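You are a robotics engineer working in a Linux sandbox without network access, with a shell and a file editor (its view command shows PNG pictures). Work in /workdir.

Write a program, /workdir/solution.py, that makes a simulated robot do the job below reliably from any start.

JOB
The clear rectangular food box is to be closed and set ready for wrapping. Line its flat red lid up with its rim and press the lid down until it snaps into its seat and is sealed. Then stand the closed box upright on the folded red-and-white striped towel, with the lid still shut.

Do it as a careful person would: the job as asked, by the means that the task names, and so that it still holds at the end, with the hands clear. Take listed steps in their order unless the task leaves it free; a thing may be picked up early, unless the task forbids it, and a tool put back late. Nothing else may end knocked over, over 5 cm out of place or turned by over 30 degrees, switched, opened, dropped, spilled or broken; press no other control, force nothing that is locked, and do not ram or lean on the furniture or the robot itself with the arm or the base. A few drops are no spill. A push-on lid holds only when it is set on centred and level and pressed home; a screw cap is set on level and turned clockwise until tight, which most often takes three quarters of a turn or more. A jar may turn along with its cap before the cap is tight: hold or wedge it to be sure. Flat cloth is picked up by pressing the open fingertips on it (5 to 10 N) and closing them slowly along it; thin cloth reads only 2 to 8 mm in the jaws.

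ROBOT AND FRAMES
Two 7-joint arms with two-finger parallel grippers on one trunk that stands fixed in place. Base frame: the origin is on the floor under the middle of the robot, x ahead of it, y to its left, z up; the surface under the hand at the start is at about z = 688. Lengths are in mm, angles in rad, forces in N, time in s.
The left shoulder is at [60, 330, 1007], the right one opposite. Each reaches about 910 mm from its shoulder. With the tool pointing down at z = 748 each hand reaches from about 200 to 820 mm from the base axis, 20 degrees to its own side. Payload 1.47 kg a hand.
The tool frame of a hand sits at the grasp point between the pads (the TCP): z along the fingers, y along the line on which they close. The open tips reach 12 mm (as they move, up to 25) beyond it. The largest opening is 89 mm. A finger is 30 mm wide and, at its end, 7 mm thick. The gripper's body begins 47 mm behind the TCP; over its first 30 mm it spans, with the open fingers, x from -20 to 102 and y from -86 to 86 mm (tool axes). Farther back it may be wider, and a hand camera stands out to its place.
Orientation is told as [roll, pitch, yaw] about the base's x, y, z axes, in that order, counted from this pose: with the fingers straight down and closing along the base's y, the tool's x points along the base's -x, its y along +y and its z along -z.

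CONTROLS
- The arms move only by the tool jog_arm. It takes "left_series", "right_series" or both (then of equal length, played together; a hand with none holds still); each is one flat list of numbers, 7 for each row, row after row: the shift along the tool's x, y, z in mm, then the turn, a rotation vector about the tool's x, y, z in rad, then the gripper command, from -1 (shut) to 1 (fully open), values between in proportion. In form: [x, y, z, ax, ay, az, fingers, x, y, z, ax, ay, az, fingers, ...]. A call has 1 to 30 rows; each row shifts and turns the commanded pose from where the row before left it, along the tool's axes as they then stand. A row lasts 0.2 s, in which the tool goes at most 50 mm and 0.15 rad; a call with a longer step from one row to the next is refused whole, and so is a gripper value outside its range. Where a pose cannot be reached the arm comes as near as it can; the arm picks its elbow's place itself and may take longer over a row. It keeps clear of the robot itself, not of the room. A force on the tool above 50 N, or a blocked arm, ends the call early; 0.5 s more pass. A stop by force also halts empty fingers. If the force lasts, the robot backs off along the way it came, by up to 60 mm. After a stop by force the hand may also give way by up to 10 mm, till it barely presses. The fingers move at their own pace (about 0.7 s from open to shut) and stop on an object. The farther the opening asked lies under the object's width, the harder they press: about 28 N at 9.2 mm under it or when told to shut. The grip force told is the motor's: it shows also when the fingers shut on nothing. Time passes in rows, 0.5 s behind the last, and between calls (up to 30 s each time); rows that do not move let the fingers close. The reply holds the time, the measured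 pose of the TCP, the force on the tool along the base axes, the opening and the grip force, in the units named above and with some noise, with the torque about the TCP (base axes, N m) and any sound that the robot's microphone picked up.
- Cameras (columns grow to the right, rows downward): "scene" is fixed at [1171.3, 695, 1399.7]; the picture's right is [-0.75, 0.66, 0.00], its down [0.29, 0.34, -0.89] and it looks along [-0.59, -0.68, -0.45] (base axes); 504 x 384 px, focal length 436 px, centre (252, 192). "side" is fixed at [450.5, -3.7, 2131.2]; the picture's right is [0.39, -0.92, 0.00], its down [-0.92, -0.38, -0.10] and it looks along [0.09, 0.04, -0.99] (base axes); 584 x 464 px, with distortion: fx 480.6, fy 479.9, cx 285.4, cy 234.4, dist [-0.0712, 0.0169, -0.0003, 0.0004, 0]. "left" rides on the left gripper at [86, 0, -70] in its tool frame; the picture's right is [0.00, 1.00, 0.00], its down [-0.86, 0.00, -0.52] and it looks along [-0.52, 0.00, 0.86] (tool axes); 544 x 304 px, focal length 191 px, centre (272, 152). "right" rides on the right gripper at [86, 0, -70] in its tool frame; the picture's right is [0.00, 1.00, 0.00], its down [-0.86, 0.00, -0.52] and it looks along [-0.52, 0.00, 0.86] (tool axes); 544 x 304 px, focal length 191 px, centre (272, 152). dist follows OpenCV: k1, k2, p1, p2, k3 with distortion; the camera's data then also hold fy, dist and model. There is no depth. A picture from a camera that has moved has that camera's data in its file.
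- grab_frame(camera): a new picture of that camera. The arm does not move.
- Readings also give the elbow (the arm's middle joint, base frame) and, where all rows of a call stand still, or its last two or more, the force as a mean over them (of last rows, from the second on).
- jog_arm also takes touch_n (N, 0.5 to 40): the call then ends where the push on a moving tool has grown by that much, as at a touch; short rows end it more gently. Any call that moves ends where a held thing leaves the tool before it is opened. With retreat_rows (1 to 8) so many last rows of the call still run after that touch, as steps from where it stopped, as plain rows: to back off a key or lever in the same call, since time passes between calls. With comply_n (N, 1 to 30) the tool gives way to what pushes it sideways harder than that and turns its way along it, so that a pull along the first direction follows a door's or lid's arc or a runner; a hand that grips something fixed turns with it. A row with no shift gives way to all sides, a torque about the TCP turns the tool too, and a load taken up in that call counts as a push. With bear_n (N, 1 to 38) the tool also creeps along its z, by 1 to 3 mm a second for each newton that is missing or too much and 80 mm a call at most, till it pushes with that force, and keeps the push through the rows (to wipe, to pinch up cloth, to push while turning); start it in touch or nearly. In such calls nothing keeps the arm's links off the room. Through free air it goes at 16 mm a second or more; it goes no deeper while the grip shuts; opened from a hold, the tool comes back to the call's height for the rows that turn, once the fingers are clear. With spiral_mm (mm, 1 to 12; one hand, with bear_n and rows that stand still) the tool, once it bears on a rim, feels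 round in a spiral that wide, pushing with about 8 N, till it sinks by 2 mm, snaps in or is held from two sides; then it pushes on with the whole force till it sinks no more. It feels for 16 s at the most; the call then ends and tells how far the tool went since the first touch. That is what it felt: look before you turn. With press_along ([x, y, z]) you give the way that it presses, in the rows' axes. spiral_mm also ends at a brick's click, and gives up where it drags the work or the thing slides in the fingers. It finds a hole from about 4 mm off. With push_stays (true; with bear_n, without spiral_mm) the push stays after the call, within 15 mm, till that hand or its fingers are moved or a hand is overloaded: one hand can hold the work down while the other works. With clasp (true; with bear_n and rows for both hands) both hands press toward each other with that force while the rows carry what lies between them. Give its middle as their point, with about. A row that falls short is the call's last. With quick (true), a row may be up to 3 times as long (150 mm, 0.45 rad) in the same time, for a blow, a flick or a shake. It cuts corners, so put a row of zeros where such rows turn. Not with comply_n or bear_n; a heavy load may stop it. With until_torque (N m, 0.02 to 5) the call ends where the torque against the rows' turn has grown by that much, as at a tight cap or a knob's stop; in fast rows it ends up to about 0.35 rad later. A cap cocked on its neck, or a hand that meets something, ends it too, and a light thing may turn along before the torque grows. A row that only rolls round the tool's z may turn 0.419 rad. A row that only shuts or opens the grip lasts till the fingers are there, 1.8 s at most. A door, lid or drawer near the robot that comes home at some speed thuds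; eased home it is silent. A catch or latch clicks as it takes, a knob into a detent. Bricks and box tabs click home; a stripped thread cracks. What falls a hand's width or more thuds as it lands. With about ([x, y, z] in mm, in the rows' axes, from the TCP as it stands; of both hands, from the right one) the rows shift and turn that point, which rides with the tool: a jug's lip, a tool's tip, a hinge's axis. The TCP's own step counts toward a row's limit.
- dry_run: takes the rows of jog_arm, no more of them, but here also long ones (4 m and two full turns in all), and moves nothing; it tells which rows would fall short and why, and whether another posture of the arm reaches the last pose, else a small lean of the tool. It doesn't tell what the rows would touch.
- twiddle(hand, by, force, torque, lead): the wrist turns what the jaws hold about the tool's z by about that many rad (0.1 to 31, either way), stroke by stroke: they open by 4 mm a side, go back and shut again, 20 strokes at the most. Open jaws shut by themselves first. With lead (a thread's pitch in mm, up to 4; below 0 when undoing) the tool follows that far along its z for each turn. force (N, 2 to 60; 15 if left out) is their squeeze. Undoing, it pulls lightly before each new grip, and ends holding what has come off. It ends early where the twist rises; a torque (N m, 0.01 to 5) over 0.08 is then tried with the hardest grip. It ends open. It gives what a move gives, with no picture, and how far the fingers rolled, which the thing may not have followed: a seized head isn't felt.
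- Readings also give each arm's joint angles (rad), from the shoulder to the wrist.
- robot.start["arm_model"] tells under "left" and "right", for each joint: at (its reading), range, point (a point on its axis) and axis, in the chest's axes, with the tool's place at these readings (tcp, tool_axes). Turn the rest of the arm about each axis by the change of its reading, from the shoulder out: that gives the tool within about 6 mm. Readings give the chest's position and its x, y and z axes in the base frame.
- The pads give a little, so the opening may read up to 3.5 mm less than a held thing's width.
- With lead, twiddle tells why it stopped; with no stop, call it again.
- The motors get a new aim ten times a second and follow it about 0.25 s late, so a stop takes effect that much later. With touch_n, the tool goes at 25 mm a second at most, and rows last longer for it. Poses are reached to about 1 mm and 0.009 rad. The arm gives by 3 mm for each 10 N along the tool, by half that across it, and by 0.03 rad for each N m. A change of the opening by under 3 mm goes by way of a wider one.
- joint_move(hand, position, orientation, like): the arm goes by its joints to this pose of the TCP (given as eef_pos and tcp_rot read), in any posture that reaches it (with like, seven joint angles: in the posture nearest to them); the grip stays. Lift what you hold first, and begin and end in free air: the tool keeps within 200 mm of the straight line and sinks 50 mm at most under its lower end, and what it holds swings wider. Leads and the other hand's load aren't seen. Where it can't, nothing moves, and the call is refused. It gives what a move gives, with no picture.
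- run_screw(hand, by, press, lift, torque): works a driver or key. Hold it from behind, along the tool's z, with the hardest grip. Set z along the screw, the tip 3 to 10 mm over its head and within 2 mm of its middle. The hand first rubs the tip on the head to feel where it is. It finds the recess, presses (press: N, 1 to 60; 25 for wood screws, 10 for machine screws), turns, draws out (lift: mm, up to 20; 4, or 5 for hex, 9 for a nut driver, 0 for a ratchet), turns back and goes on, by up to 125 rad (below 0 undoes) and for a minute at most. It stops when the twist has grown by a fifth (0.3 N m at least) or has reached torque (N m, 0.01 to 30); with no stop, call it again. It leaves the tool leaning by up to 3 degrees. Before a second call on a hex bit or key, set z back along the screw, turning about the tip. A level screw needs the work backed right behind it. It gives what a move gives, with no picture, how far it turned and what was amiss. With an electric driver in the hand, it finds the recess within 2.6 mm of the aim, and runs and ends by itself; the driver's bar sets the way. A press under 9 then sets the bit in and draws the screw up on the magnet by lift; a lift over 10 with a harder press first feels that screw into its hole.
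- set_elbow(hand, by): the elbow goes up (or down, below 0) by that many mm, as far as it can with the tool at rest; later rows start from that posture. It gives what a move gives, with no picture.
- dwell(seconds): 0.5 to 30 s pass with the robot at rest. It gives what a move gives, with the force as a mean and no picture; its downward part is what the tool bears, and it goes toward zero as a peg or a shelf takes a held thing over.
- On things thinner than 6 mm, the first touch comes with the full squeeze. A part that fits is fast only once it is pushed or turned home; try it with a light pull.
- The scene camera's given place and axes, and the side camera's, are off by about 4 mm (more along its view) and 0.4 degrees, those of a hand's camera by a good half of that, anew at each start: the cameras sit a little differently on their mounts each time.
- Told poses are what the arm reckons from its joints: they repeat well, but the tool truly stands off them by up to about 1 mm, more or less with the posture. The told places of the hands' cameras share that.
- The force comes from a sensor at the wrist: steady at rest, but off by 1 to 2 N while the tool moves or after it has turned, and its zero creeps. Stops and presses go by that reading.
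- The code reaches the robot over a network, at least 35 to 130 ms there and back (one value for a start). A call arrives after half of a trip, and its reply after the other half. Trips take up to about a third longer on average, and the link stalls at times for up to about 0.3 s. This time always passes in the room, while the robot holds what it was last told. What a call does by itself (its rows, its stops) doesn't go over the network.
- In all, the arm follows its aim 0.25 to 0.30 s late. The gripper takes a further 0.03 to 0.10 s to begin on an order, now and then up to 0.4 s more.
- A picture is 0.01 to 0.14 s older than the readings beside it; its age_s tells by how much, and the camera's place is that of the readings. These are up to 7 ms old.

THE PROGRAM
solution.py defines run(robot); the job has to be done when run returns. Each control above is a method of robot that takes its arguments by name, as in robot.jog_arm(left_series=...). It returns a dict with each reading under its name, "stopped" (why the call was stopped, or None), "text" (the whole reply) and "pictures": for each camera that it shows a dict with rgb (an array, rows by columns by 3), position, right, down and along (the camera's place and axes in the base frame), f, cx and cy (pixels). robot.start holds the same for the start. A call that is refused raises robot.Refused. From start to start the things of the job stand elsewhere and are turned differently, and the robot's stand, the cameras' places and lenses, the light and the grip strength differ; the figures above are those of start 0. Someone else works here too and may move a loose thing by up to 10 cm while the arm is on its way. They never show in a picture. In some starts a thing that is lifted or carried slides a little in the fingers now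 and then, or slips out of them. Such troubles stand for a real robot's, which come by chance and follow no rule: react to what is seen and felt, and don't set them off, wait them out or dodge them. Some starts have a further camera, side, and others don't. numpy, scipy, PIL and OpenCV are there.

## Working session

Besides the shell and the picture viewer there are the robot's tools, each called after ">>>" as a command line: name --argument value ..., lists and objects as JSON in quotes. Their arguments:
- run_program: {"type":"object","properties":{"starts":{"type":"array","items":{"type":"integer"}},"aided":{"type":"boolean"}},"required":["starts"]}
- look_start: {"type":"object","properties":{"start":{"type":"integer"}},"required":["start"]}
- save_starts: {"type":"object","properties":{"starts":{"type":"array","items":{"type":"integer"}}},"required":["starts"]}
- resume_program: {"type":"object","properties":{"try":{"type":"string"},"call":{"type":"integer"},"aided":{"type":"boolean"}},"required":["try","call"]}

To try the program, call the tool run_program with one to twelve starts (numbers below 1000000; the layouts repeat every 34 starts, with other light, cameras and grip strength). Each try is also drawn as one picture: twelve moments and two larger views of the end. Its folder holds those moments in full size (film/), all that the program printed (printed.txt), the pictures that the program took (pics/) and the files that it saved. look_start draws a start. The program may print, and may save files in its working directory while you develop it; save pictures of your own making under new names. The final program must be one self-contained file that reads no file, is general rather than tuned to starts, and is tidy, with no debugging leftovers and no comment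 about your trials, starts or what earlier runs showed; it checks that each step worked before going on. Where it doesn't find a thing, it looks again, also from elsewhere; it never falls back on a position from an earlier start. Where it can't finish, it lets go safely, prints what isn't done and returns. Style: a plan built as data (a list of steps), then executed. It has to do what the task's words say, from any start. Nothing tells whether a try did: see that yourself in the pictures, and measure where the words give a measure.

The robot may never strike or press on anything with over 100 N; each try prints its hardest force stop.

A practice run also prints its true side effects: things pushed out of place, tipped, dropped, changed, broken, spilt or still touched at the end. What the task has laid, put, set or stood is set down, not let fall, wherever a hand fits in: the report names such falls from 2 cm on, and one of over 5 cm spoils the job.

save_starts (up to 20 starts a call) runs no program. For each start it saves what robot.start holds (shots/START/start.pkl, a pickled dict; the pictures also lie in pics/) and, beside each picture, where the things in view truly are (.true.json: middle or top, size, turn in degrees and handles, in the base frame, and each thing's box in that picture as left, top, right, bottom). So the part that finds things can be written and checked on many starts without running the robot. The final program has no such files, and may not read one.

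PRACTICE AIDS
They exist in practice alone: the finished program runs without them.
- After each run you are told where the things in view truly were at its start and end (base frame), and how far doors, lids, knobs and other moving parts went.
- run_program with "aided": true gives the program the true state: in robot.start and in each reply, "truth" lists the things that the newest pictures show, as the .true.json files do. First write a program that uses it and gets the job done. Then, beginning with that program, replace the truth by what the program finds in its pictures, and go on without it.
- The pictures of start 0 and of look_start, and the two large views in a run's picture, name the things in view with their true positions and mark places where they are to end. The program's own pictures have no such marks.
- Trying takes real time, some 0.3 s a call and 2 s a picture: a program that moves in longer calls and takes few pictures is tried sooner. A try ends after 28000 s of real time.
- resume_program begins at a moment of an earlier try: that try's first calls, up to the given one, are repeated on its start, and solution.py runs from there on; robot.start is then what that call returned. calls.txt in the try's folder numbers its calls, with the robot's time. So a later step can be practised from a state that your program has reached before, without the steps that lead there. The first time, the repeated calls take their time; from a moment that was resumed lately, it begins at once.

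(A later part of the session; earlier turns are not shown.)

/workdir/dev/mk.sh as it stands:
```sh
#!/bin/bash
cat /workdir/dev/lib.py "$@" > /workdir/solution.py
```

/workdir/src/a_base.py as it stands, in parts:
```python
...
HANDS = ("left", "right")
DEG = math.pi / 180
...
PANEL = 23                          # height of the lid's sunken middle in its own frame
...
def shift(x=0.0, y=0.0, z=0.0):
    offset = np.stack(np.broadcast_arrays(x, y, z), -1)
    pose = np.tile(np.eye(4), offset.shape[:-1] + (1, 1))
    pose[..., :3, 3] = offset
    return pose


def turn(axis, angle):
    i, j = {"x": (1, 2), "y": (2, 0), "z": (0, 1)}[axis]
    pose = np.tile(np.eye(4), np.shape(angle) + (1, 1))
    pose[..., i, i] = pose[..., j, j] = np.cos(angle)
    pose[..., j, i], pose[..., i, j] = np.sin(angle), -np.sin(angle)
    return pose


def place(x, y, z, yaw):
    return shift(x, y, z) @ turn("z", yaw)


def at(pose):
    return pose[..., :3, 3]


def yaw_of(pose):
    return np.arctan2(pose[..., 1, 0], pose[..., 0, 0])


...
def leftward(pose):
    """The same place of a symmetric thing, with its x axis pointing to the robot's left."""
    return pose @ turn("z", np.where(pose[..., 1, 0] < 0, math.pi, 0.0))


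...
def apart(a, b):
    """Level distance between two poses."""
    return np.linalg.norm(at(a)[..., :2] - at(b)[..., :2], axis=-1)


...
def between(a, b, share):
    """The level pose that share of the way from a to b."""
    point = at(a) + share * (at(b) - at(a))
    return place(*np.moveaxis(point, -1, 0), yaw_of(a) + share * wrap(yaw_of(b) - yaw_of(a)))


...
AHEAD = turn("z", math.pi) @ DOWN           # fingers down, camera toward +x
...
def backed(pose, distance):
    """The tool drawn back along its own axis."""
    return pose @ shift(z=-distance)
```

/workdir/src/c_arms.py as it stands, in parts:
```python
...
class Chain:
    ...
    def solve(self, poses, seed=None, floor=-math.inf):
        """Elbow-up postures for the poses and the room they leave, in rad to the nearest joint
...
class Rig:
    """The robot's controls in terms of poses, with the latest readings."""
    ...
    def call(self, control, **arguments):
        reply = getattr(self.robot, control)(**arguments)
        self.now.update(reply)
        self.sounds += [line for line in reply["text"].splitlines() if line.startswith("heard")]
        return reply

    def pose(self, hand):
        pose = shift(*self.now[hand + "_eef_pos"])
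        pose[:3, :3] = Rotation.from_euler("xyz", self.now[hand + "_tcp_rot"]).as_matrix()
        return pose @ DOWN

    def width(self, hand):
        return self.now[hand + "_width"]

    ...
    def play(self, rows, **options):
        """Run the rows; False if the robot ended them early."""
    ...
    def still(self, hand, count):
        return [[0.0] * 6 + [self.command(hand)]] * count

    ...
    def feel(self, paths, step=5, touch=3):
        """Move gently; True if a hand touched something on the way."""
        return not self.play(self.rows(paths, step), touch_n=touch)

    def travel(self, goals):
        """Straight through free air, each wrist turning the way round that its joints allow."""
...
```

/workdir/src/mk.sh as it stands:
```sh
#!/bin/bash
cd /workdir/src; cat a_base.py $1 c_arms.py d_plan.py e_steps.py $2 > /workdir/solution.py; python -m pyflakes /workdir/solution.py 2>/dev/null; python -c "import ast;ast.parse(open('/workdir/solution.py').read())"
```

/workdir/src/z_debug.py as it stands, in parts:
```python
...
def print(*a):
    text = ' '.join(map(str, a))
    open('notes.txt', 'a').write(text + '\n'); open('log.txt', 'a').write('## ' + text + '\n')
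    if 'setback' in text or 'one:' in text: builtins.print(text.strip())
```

```bash
cd /workdir && grep -B7 -A2 "237 mm" runs/024_start5/notes.txt | cut -c1-200; echo; cat runs/024_start13/notes.txt | cut -c1-170 | head -30; grep -v "grab" runs/024_start13/log.txt | sed -n '/caught on the rim/,$p' | cut -c1-230
```

```text
  48.2 s  line the lid up with the rim
          10 box [('box', [637.0, -126.0, 940.0], -71.0, 0)] w [0.0, 0.0] []
          setback: the lid caught on the rim
  89.9 s  find the lid, the box and the towel
          11 survey [('lid', [568.0, -152.0, 1003.0], -71.0, 1), ('box', [618.0, -118.0, 940.0], -71.0, 0), ('towel', [713.0, 89.0, 918.0], 52.0, 0)] w [88.7, 88.7] []
  91.8 s  press the lid home
          12 lid [('lid', [515.0, -22.0, 928.0], -136.0, 0)] w [88.7, 0.0] []
          setback: the lid is 237 mm from where it was
 100.3 s  find the lid, the box and the towel
          13 survey [('lid', [515.0, -22.0, 928.0], -136.0, 0), ('box', [618.0, -118.0, 940.0], -71.0, 0), ('towel', [713.0, 89.0, 918.0], 52.0, 0)] w [88.7, 88.7] []

   0.0 s  find the lid, the box and the towel
          1 survey [('lid', [481.0, -56.0, 928.0], -135.0, 0), ('box', [624.0, -224.0, 940.0], 0.0, 0), ('towel', [663.0, 104.0, 918.0], 114.0, 0)] w [88.8, 88.8] []
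   5.6 s  slide the box to where both arms reach
          2 box [('box', [624.0, -224.0, 940.0], 0.0, 0)] w [88.8, 88.8] []
          3 box [('box', [624.0, -224.0, 940.0], 0.0, 0)] w [88.8, 39.7] []
          4 box [('box', [624.0, -224.0, 940.0], 0.0, 0)] w [88.8, 39.7] []
          5 box [('box', [587.0, -177.0, 940.0], 90.0, 0)] w [88.8, 88.8] []
  29.4 s  pick up the lid
          6 lid [('lid', [481.0, -56.0, 928.0], -135.0, 0)] w [0.0, 0.0] []
          7 lid [('lid', [481.0, -56.0, 928.0], -135.0, 0)] w [0.0, 0.0] []
          8 lid [('lid', [481.0, -56.0, 928.0], -135.0, 0)] w [0.0, 0.0] []
          9 lid [('lid', [483.0, -54.0, 928.0], -135.0, 0)] w [0.0, 0.0] []
  47.1 s  line the lid up with the rim
          10 box [('box', [533.0, -245.0, 940.0], 90.0, 0)] w [0.0, 0.0] []
          setback: the box is 87 mm from where it was
  72.7 s  find the lid, the box and the towel
          11 survey [('lid', [481.0, -56.0, 928.0], -135.0, 0), ('box', [533.0, -245.0, 940.0], 90.0, 0), ('towel', [663.0, 104.0, 918.0], 114.0, 0)] w [88.4, 88.8] []
  74.6 s  slide the box to where both arms reach
          12 box [('box', [533.0, -245.0, 940.0], 90.0, 0)] w [88.4, 88.8] []
  77.2 s  pick up the lid
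          13 lid [('lid', [481.0, -56.0, 928.0], -135.0, 0)] w [0.0, 0.0] []
          14 lid [('lid', [481.0, -56.0, 928.0], -135.0, 0)] w [0.0, 0.0] []
          15 lid [('lid', [481.0, -56.0, 928.0], -135.0, 0)] w [0.0, 0.0] []
          16 lid [('lid', [482.0, -54.0, 928.0], -135.0, 0)] w [0.0, 0.0] []
  97.1 s  line the lid up with the rim
          17 box [('box', [533.0, -245.0, 940.0], 90.0, 0)] w [0.0, 0.0] []
          setback: the lid caught on the rim
##           setback: the lid caught on the rim
112 t=120.6 jog_arm put_lid_back>carry_lid>clasp>clasp {'left_series': 4, 'right_series': 4, 'clasp': True, 'bear_n': 10}
      left  p [519.8, -128.9, 1016.5] r [12.2, -0.4, 179.9] F [-0.4, 9.8, 0.0] T [0.15, -0.01, -0.02] w 0.0 g 15 q [0.59, 0.52, 0.2, 1.25, 0.06, 1.24, 0.74]
      right p [520.4, -331.5, 1011.1] r [-13.0, -8.2, -178.8] F [0.2, -9.8, -0.9] T [-0.13, 0.0, -0.01] w 0.0 g 15 q [0.13, 0.08, -0.25, 1.81, 0.23, 1.44, -0.18]
      truth [('food b', [520.0, -231.0, 940.0], 89.0, 0), ('lid', [520.0, -230.0, 1001.0], -91.0, 4)]
113 t=122.8 jog_arm put_lid_back>carry_lid>clasp>clasp {'left_series': 8, 'right_series': 8, 'clasp': True, 'bear_n': 10}
      left  p [532.9, -49.1, 1015.5] r [12.8, -0.1, 157.4] F [-0.1, -0.2, 0.0] T [0.04, 0.0, 0.0] w 0.0 g 16 q [0.4, 0.43, 0.25, 1.38, 0.12, 1.3, 0.21]
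      right p [462.3, -234.9, 1015.9] r [-13.5, -7.9, 160.0] F [-0.1, 0.2, -0.3] T [-0.02, 0.0, 0.01] w 0.0 g 15 q [0.21, -0.21, -0.11, 2.14, 0.26, 1.24, 0.38]
      truth [('food b', [520.0, -231.0, 940.0], 89.0, 0), ('lid', [464.0, -151.0, 948.0], -133.0, 40)]
114 t=125.1 jog_arm put_lid_back>carry_lid>clasp>clasp {'left_series': 8, 'right_series': 8, 'clasp': True, 'bear_n': 10}
      left  p [535.2, -6.2, 1015.0] r [12.4, -0.6, 135.6] F [0.3, -0.1, -0.3] T [0.01, 0.06, 0.0] w 0.0 g 16 q [0.32, 0.44, 0.29, 1.35, 0.09, 1.43, -0.21]
      right p [429.9, -103.3, 1014.6] r [-12.6, -7.9, 136.5] F [-0.1, 0.2, -0.2] T [-0.02, -0.01, 0.0] w 0.0 g 14 q [0.28, -0.27, 0.16, 2.23, 0.29, 1.04, 1.08]
      truth [('food b', [520.0, -231.0, 940.0], 89.0, 0), ('lid', [464.0, -151.0, 948.0], -133.0, 40)]
115 t=126.6 jog_arm carry_lid>clasp>spread_hands>move {'left_series': 4, 'right_series': 4}
      left  p [545.2, 3.3, 1016.0] r [12.4, -0.6, 135.6] F [-0.2, 0.1, -0.3] T [-0.02, -0.02, 0.01] w 0.0 g 16 q [0.3, 0.45, 0.28, 1.32, 0.09, 1.44, -0.22]
      right p [420.0, -112.8, 1014.6] r [-12.7, -7.9, 136.4] F [0.3, 0.3, -0.4] T [-0.02, 0.04, 0.01] w 0.0 g 15 q [0.28, -0.32, 0.15, 2.27, 0.3, 1.04, 1.07]
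      truth [('food b', [520.0, -231.0, 940.0], 89.0, 0), ('lid', [464.0, -151.0, 948.0], -133.0, 40)]
116 t=127.9 jog_arm carry_lid>clasp>spread_hands>move {'left_series': 3, 'right_series': 3}
      left  p [551.1, 9.0, 1059.5] r [12.4, -0.6, 135.7] F [-0.2, 0.2, -0.2] T [-0.04, -0.02, 0.01] w 0.0 g 16 q [0.31, 0.48, 0.28, 1.14, 0.08, 1.58, -0.22]
      right p [413.6, -118.5, 1060.1] r [-12.7, -7.8, 136.4] F [0.0, 0.3, -0.4] T [-0.04, 0.0, 0.0] w 0.0 g 15 q [0.27, -0.36, 0.14, 2.18, 0.28, 1.18, 1.09]
      truth [('food b', [520.0, -231.0, 940.0], 89.0, 0), ('lid', [464.0, -151.0, 948.0], -133.0, 40)]
```

View /workdir/runs/024_start13/film.png

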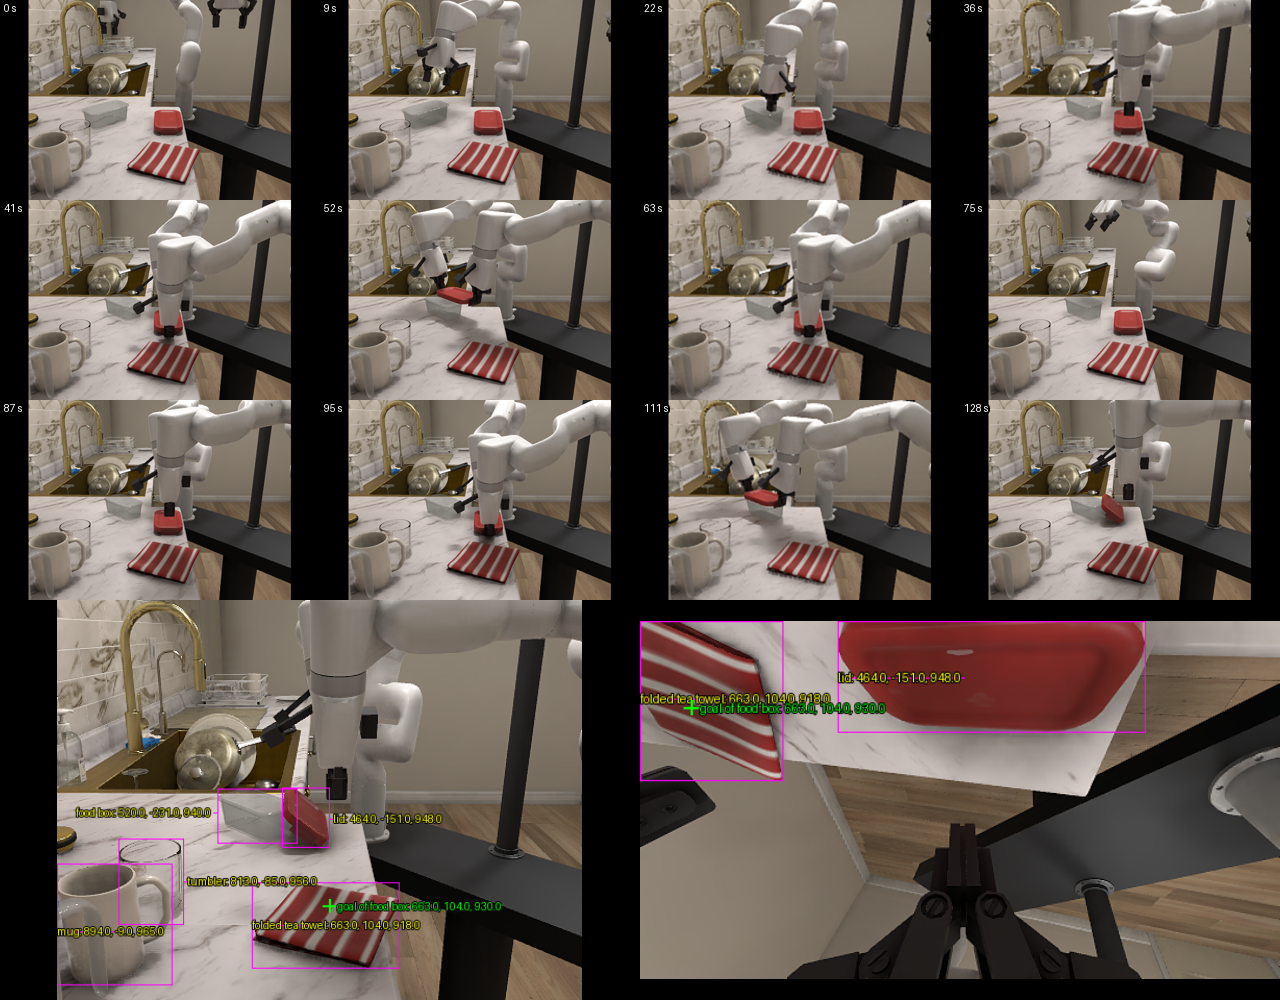

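```bash
cd /workdir/src && cat > /workdir/dev/x2.py <<'EOF'


def run(robot):
    rig = Rig(robot); rig.opening = dict.fromkeys(HANDS, 0)
    P = {h: rig.pose(h) for h in HANDS}
    d = at(P['left']) - at(P['right']); mid = (at(P['left']) + at(P['right'])) / 2
    A = place(*mid, math.atan2(d[1], d[0])); G = {h: np.linalg.inv(A) @ P[h] for h in HANDS}
    B = place(483, -54, mid[2], 45 * DEG)
    def go(T, step, force):
        m = sum(at(rig.pose(h)) for h in HANDS) / 2
        rows = {h: p + rig.still(h, 2) for h, p in rig.rows({h: [T @ G[h]] for h in HANDS}, step, m).items()}
        about = np.linalg.solve(rig.pose('right'), np.r_[m, 1])[:3]
        rig.play(rows, clasp=True, bear_n=force, about=about.tolist())
        rig.call('grab_frame', camera='scene')
        t = [t for t in rig.now['truth'] if t['name'] == 'lid']
        m = sum(at(rig.pose(h)) for h in HANDS) / 2
        builtins.print(step, force, 'F', [round(float(np.linalg.norm(rig.force(h))), 1) for h in HANDS], 'span %.1f' % apart(*map(rig.pose, HANDS)), t and (np.round(t[0]['centre'] - m).tolist(), t[0]['tilt']))
        return t and t[0]['centre'][2] > 980
    for step, force in ((8, 15), (8, 15), (15, 15), (8, 10), (15, 10), (15, 10)):
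        for s in (0.5, 1, 0.5, 0):
            if not go(between(A, B, s), step, force): return
EOF
./mk.sh b_aided.py "z_debug.py ../dev/x2.py"
```

```text
(no output)
```

>>> resume_program --try "024_start13" --call 112 --aided true

```text
start 13: the program ran to its end; ended at 193 s after 48 calls; force stops 0; side effects: food box/cap is still touched; picture: runs/026_start13/film.png
truly, at the start (base frame, mm): food box middle [624.0, -224.0, 940.0], turned 0.0 degrees; folded tea towel middle [663.0, 104.0, 918.0], turned 114.0 degrees; spray head middle [229.0, -861.0, 1159.0], slid to -0.0 (shut 0.0, open 70.0); tap spout middle [321.0, -955.0, 1256.0], turned to -0.0 degrees (shut 0.0, open 75.0); lid middle [481.0, -56.0, 928.0], turned -135.0 degrees; soap pump middle [657.0, -798.0, 1092.0], slid to -0.0 (shut 0.0, open 13.0); mug middle [375.0, -681.0, 772.0], turned -94.0 degrees; steel pot middle [242.0, -695.0, 764.0], turned -135.0 degrees; tall cut glass middle [495.0, -652.0, 785.0], turned -123.0 degrees; mug middle [389.0, -532.0, 772.0], turned -16.0 degrees; hand soap bottle middle [661.0, -797.0, 992.0], turned -123.0 degrees; mug middle [457.0, -735.0, 772.0], turned -37.0 degrees; tap lever middle [325.0, -1069.0, 1049.0], turned to 0.0 degrees (shut 0.0, open 32.0); wooden cup middle [320.0, -588.0, 751.0], turned -115.0 degrees
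truly, at the end (base frame, mm): food box middle [520.0, -231.0, 940.0], turned 89.0 degrees; folded tea towel middle [663.0, 104.0, 918.0], turned 114.0 degrees; lid middle [522.0, -232.0, 1002.0], turned -91.0 degrees; tumbler middle [813.0, -85.0, 956.0], turned -135.0 degrees; wide unit top drawer middle [663.0, -109.0, 729.0], slid to 0.0 (shut 0.0, open 420.0); mug middle [389.0, -532.0, 772.0], turned -16.0 degrees; sink stopper middle [838.0, -413.0, 938.0], turned -135.0 degrees; tall cut glass middle [495.0, -652.0, 785.0], turned -123.0 degrees; mug middle [894.0, -9.0, 965.0], turned 165.0 degrees; wooden cup middle [320.0, -588.0, 751.0], turned -115.0 degrees; steel scourer middle [847.0, -596.0, 970.0]; steel scourer middle [868.0, -574.0, 1010.0]; blue scouring pad middle [866.0, -573.0, 925.0]; mug middle [375.0, -681.0, 772.0], turned -94.0 degrees; sponge caddy middle [879.0, -564.0, 954.0], turned -135.0 degrees; drip tray middle [877.0, -562.0, 920.0], turned -135.0 degrees
truly, parts that move: spray head slides from 0 (shut) to 70 (open) mm: -0 at the start, -0 to -0 on the way, -0 at the end; tap spout turns from 0 (shut) to 75 (open) degrees: -0 at the start, -0 to -0 on the way, -0 at the end; soap pump slides from 0 (shut) to 13 (open) mm: -0 at the start, -0 to -0 on the way, -0 at the end; tap lever turns from 0 (shut) to 32 (open) degrees: 0 at the start, 0 to 0 on the way, 0 at the end; wide unit top drawer slides from 0 (shut) to 420 (open) mm: 0 at the start, 0 to 0 on the way, 0 at the end
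8 15 F [13.7, 13.5] span 202.0 ([-0.0, -0.0, -13.0], 4)
8 15 F [13.5, 13.3] span 202.2 ([-1.0, 0.0, -13.0], 4)
8 15 F [17.0, 17.0] span 202.2 ([0.0, 0.0, -13.0], 3)
8 15 F [14.7, 14.9] span 202.4 ([-0.0, -0.0, -13.0], 3)
8 15 F [13.6, 14.0] span 202.2 ([-0.0, 1.0, -13.0], 4)
8 15 F [13.0, 13.2] span 202.0 ([0.0, 1.0, -12.0], 4)
8 15 F [16.6, 16.6] span 202.3 ([-0.0, 0.0, -13.0], 3)
8 15 F [14.5, 14.4] span 202.2 ([0.0, -0.0, -13.0], 3)
15 15 F [10.1, 10.2] span 202.3 ([-1.0, 0.0, -12.0], 4)
15 15 F [11.2, 11.2] span 202.2 ([-1.0, 1.0, -13.0], 4)
15 15 F [16.4, 16.5] span 202.2 ([-0.0, 1.0, -13.0], 3)
15 15 F [11.1, 11.0] span 202.5 ([-1.0, 0.0, -13.0], 3)
8 10 F [8.2, 9.0] span 202.2 ([-1.0, 1.0, -13.0], 4)
8 10 F [8.8, 9.0] span 202.4 ([-1.0, 0.0, -12.0], 4)
8 10 F [11.2, 11.3] span 202.2 ([0.0, 0.0, -13.0], 3)
8 10 F [9.4, 10.0] span 202.8 ([0.0, -0.0, -13.0], 4)
15 10 F [5.3, 5.6] span 202.6 ([-0.0, 0.0, -12.0], 5)
15 10 F [6.3, 6.5] span 202.4 ([-0.0, 1.0, -13.0], 5)
15 10 F [10.7, 11.3] span 202.4 ([-0.0, 0.0, -13.0], 4)
15 10 F [6.5, 6.7] span 202.8 ([0.0, 0.0, -13.0], 4)
15 10 F [5.6, 6.2] span 202.6 ([-0.0, -0.0, -13.0], 5)
15 10 F [6.2, 6.8] span 202.7 ([-1.0, -0.0, -13.0], 4)
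15 10 F [10.8, 11.1] span 202.1 ([-1.0, 0.0, -13.0], 4)
15 10 F [5.9, 6.5] span 202.5 ([-0.0, 0.0, -13.0], 4)
```

```bash
cd /workdir && grep -n "pick up the closed" -B8 runs/024_start1/log.txt | cut -c1-150; cat > /workdir/dev/x3.py <<'EOF'


def run(robot):
    rig = Rig(robot)
    def truth():
        rig.call('grab_frame', camera='scene'); rig.call('grab_frame', camera='right')
        return [t for t in rig.now['truth'] if t['name'] in ('lid',)][0]
    t = truth(); lid = leftward(place(*t['centre'][:2], t['centre'][2] - 18.5, t['yaw'] * DEG))
    G = shift(z=PANEL + 16) @ turn('z', -math.pi / 2) @ AHEAD
    h = 'right'; rig.opening[h] = 70
    rig.travel({h: backed(lid @ G, 20)})
    rig.feel({h: [backed(lid @ G, -10)]}, 1.5, 2)
    builtins.print('touch', at(rig.pose(h)), rig.width(h))
    G = np.linalg.inv(lid) @ rig.pose(h)
    for force in (5, 10):
      for d in (shift(-50), shift(-50, 50), shift(-50, 50) @ turn('z', 0.5), np.eye(4)):
        rig.play({h: rig.still(h, 3) + rig.rows({h: [lid @ d @ G]}, 5)[h]}, bear_n=force)
        t = truth(); want = lid @ d
        builtins.print(force, 'want', at(want)[:2], round(yaw_of(want) / DEG), 'got', t['centre'], t['yaw'], t['tilt'], 'F', rig.force(h), 'z', at(rig.pose(h))[2], rig.now['stopped'])
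EOF
cd src; ./mk.sh b_aided.py "z_debug.py ../dev/x3.py"
```

```text
190-      truth [('food b', [630.0, -101.0, 940.0], -79.0, 0), ('lid', [630.0, -101.0, 969.0], -79.0, 0)]
191-81 t=93.5 jog_arm press_lid>move {'right_series': 1}
192-      right p [628.7, -101.3, 1050.0] r [-0.1, 0.0, -157.9] F [-0.4, 0.0, -0.1] T [0.01, -0.05, 0.0] w 0.0 g 22 q [0.28, 0.53, 0.16, 1.09, -0.08, 
193-      truth [('food b', [630.0, -101.0, 940.0], -79.0, 0), ('lid', [630.0, -101.0, 969.0], -79.0, 0)]
194-82 grab right
195-83 grab scene
196-84 grab side
197-##           13 lid [('lid', [630.0, -101.0, 969.0], -79.0, 0)] w [0.0, 0.0] ['heard: snap']
198:##   93.5 s  pick up the closed box
```

>>> resume_program --try "024_start1" --call 84 --aided true

```text
start 1: the program ran to its end; ended at 131 s after 28 calls; force stops 0; side effects: food box/cap is still touched; picture: runs/027_start1/film.png
truly, at the start (base frame, mm): food box middle [739.0, -186.0, 940.0], turned -30.0 degrees; folded tea towel middle [755.0, 133.0, 918.0], turned 100.0 degrees; lid middle [516.0, -21.0, 928.0], turned -135.0 degrees
truly, at the end (base frame, mm): food box middle [627.0, -94.0, 940.0], turned -80.0 degrees; folded tea towel middle [755.0, 133.0, 918.0], turned 100.0 degrees; lid middle [627.0, -94.0, 969.0], turned -80.0 degrees; tumbler middle [849.0, -49.0, 956.0], turned -135.0 degrees; wide unit top drawer middle [699.0, -74.0, 729.0], slid to 0.0 (shut 0.0, open 420.0); mug middle [929.0, 26.0, 965.0], turned 165.0 degrees; sink stopper middle [873.0, -378.0, 938.0], turned -135.0 degrees; cereal bowl middle [1025.0, -92.0, 944.0], turned -135.0 degrees; dish brush middle [1011.0, -261.0, 930.0], turned -129.0 degrees
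truly, parts that move: wide unit top drawer slides from 0 (shut) to 420 (open) mm: 0 at the start, 0 to 0 on the way, 0 at the end
touch [ 630.3 -101.   991.9] 70.5
5 want [ 639.5 -150.1] 101 got [639.0, -148.0, 969.0] -79.0 0 F [0.  1.9 5.3] z 991.8 None
5 want [ 590.5 -159.6] 101 got [591.0, -161.0, 969.0] -79.0 0 F [1.5 0.6 4.9] z 991.8 None
5 want [ 590.5 -159.6] 130 got [589.0, -158.0, 969.0] -52.0 0 F [-2.2 -0.7  6.2] z 991.9 None
5 want [ 630. -101.] 101 got [628.0, -101.0, 969.0] -80.0 0 F [-2.  -1.4  5.9] z 991.7 None
10 want [ 639.5 -150.1] 101 got [638.0, -137.0, 969.0] -80.0 0 F [-0.4  3.2  9.7] z 991.1 None
10 want [ 590.5 -159.6] 101 got [591.0, -154.0, 969.0] -80.0 0 F [3.2 1.3 9.6] z 991.3 None
10 want [ 590.5 -159.6] 130 got [585.0, -154.0, 969.0] -52.0 0 F [ 0.3 -0.5 10.6] z 991.3 None
10 want [ 630. -101.] 101 got [627.0, -94.0, 969.0] -80.0 0 F [-1.3 -1.8 10.2] z 991.3 None
```

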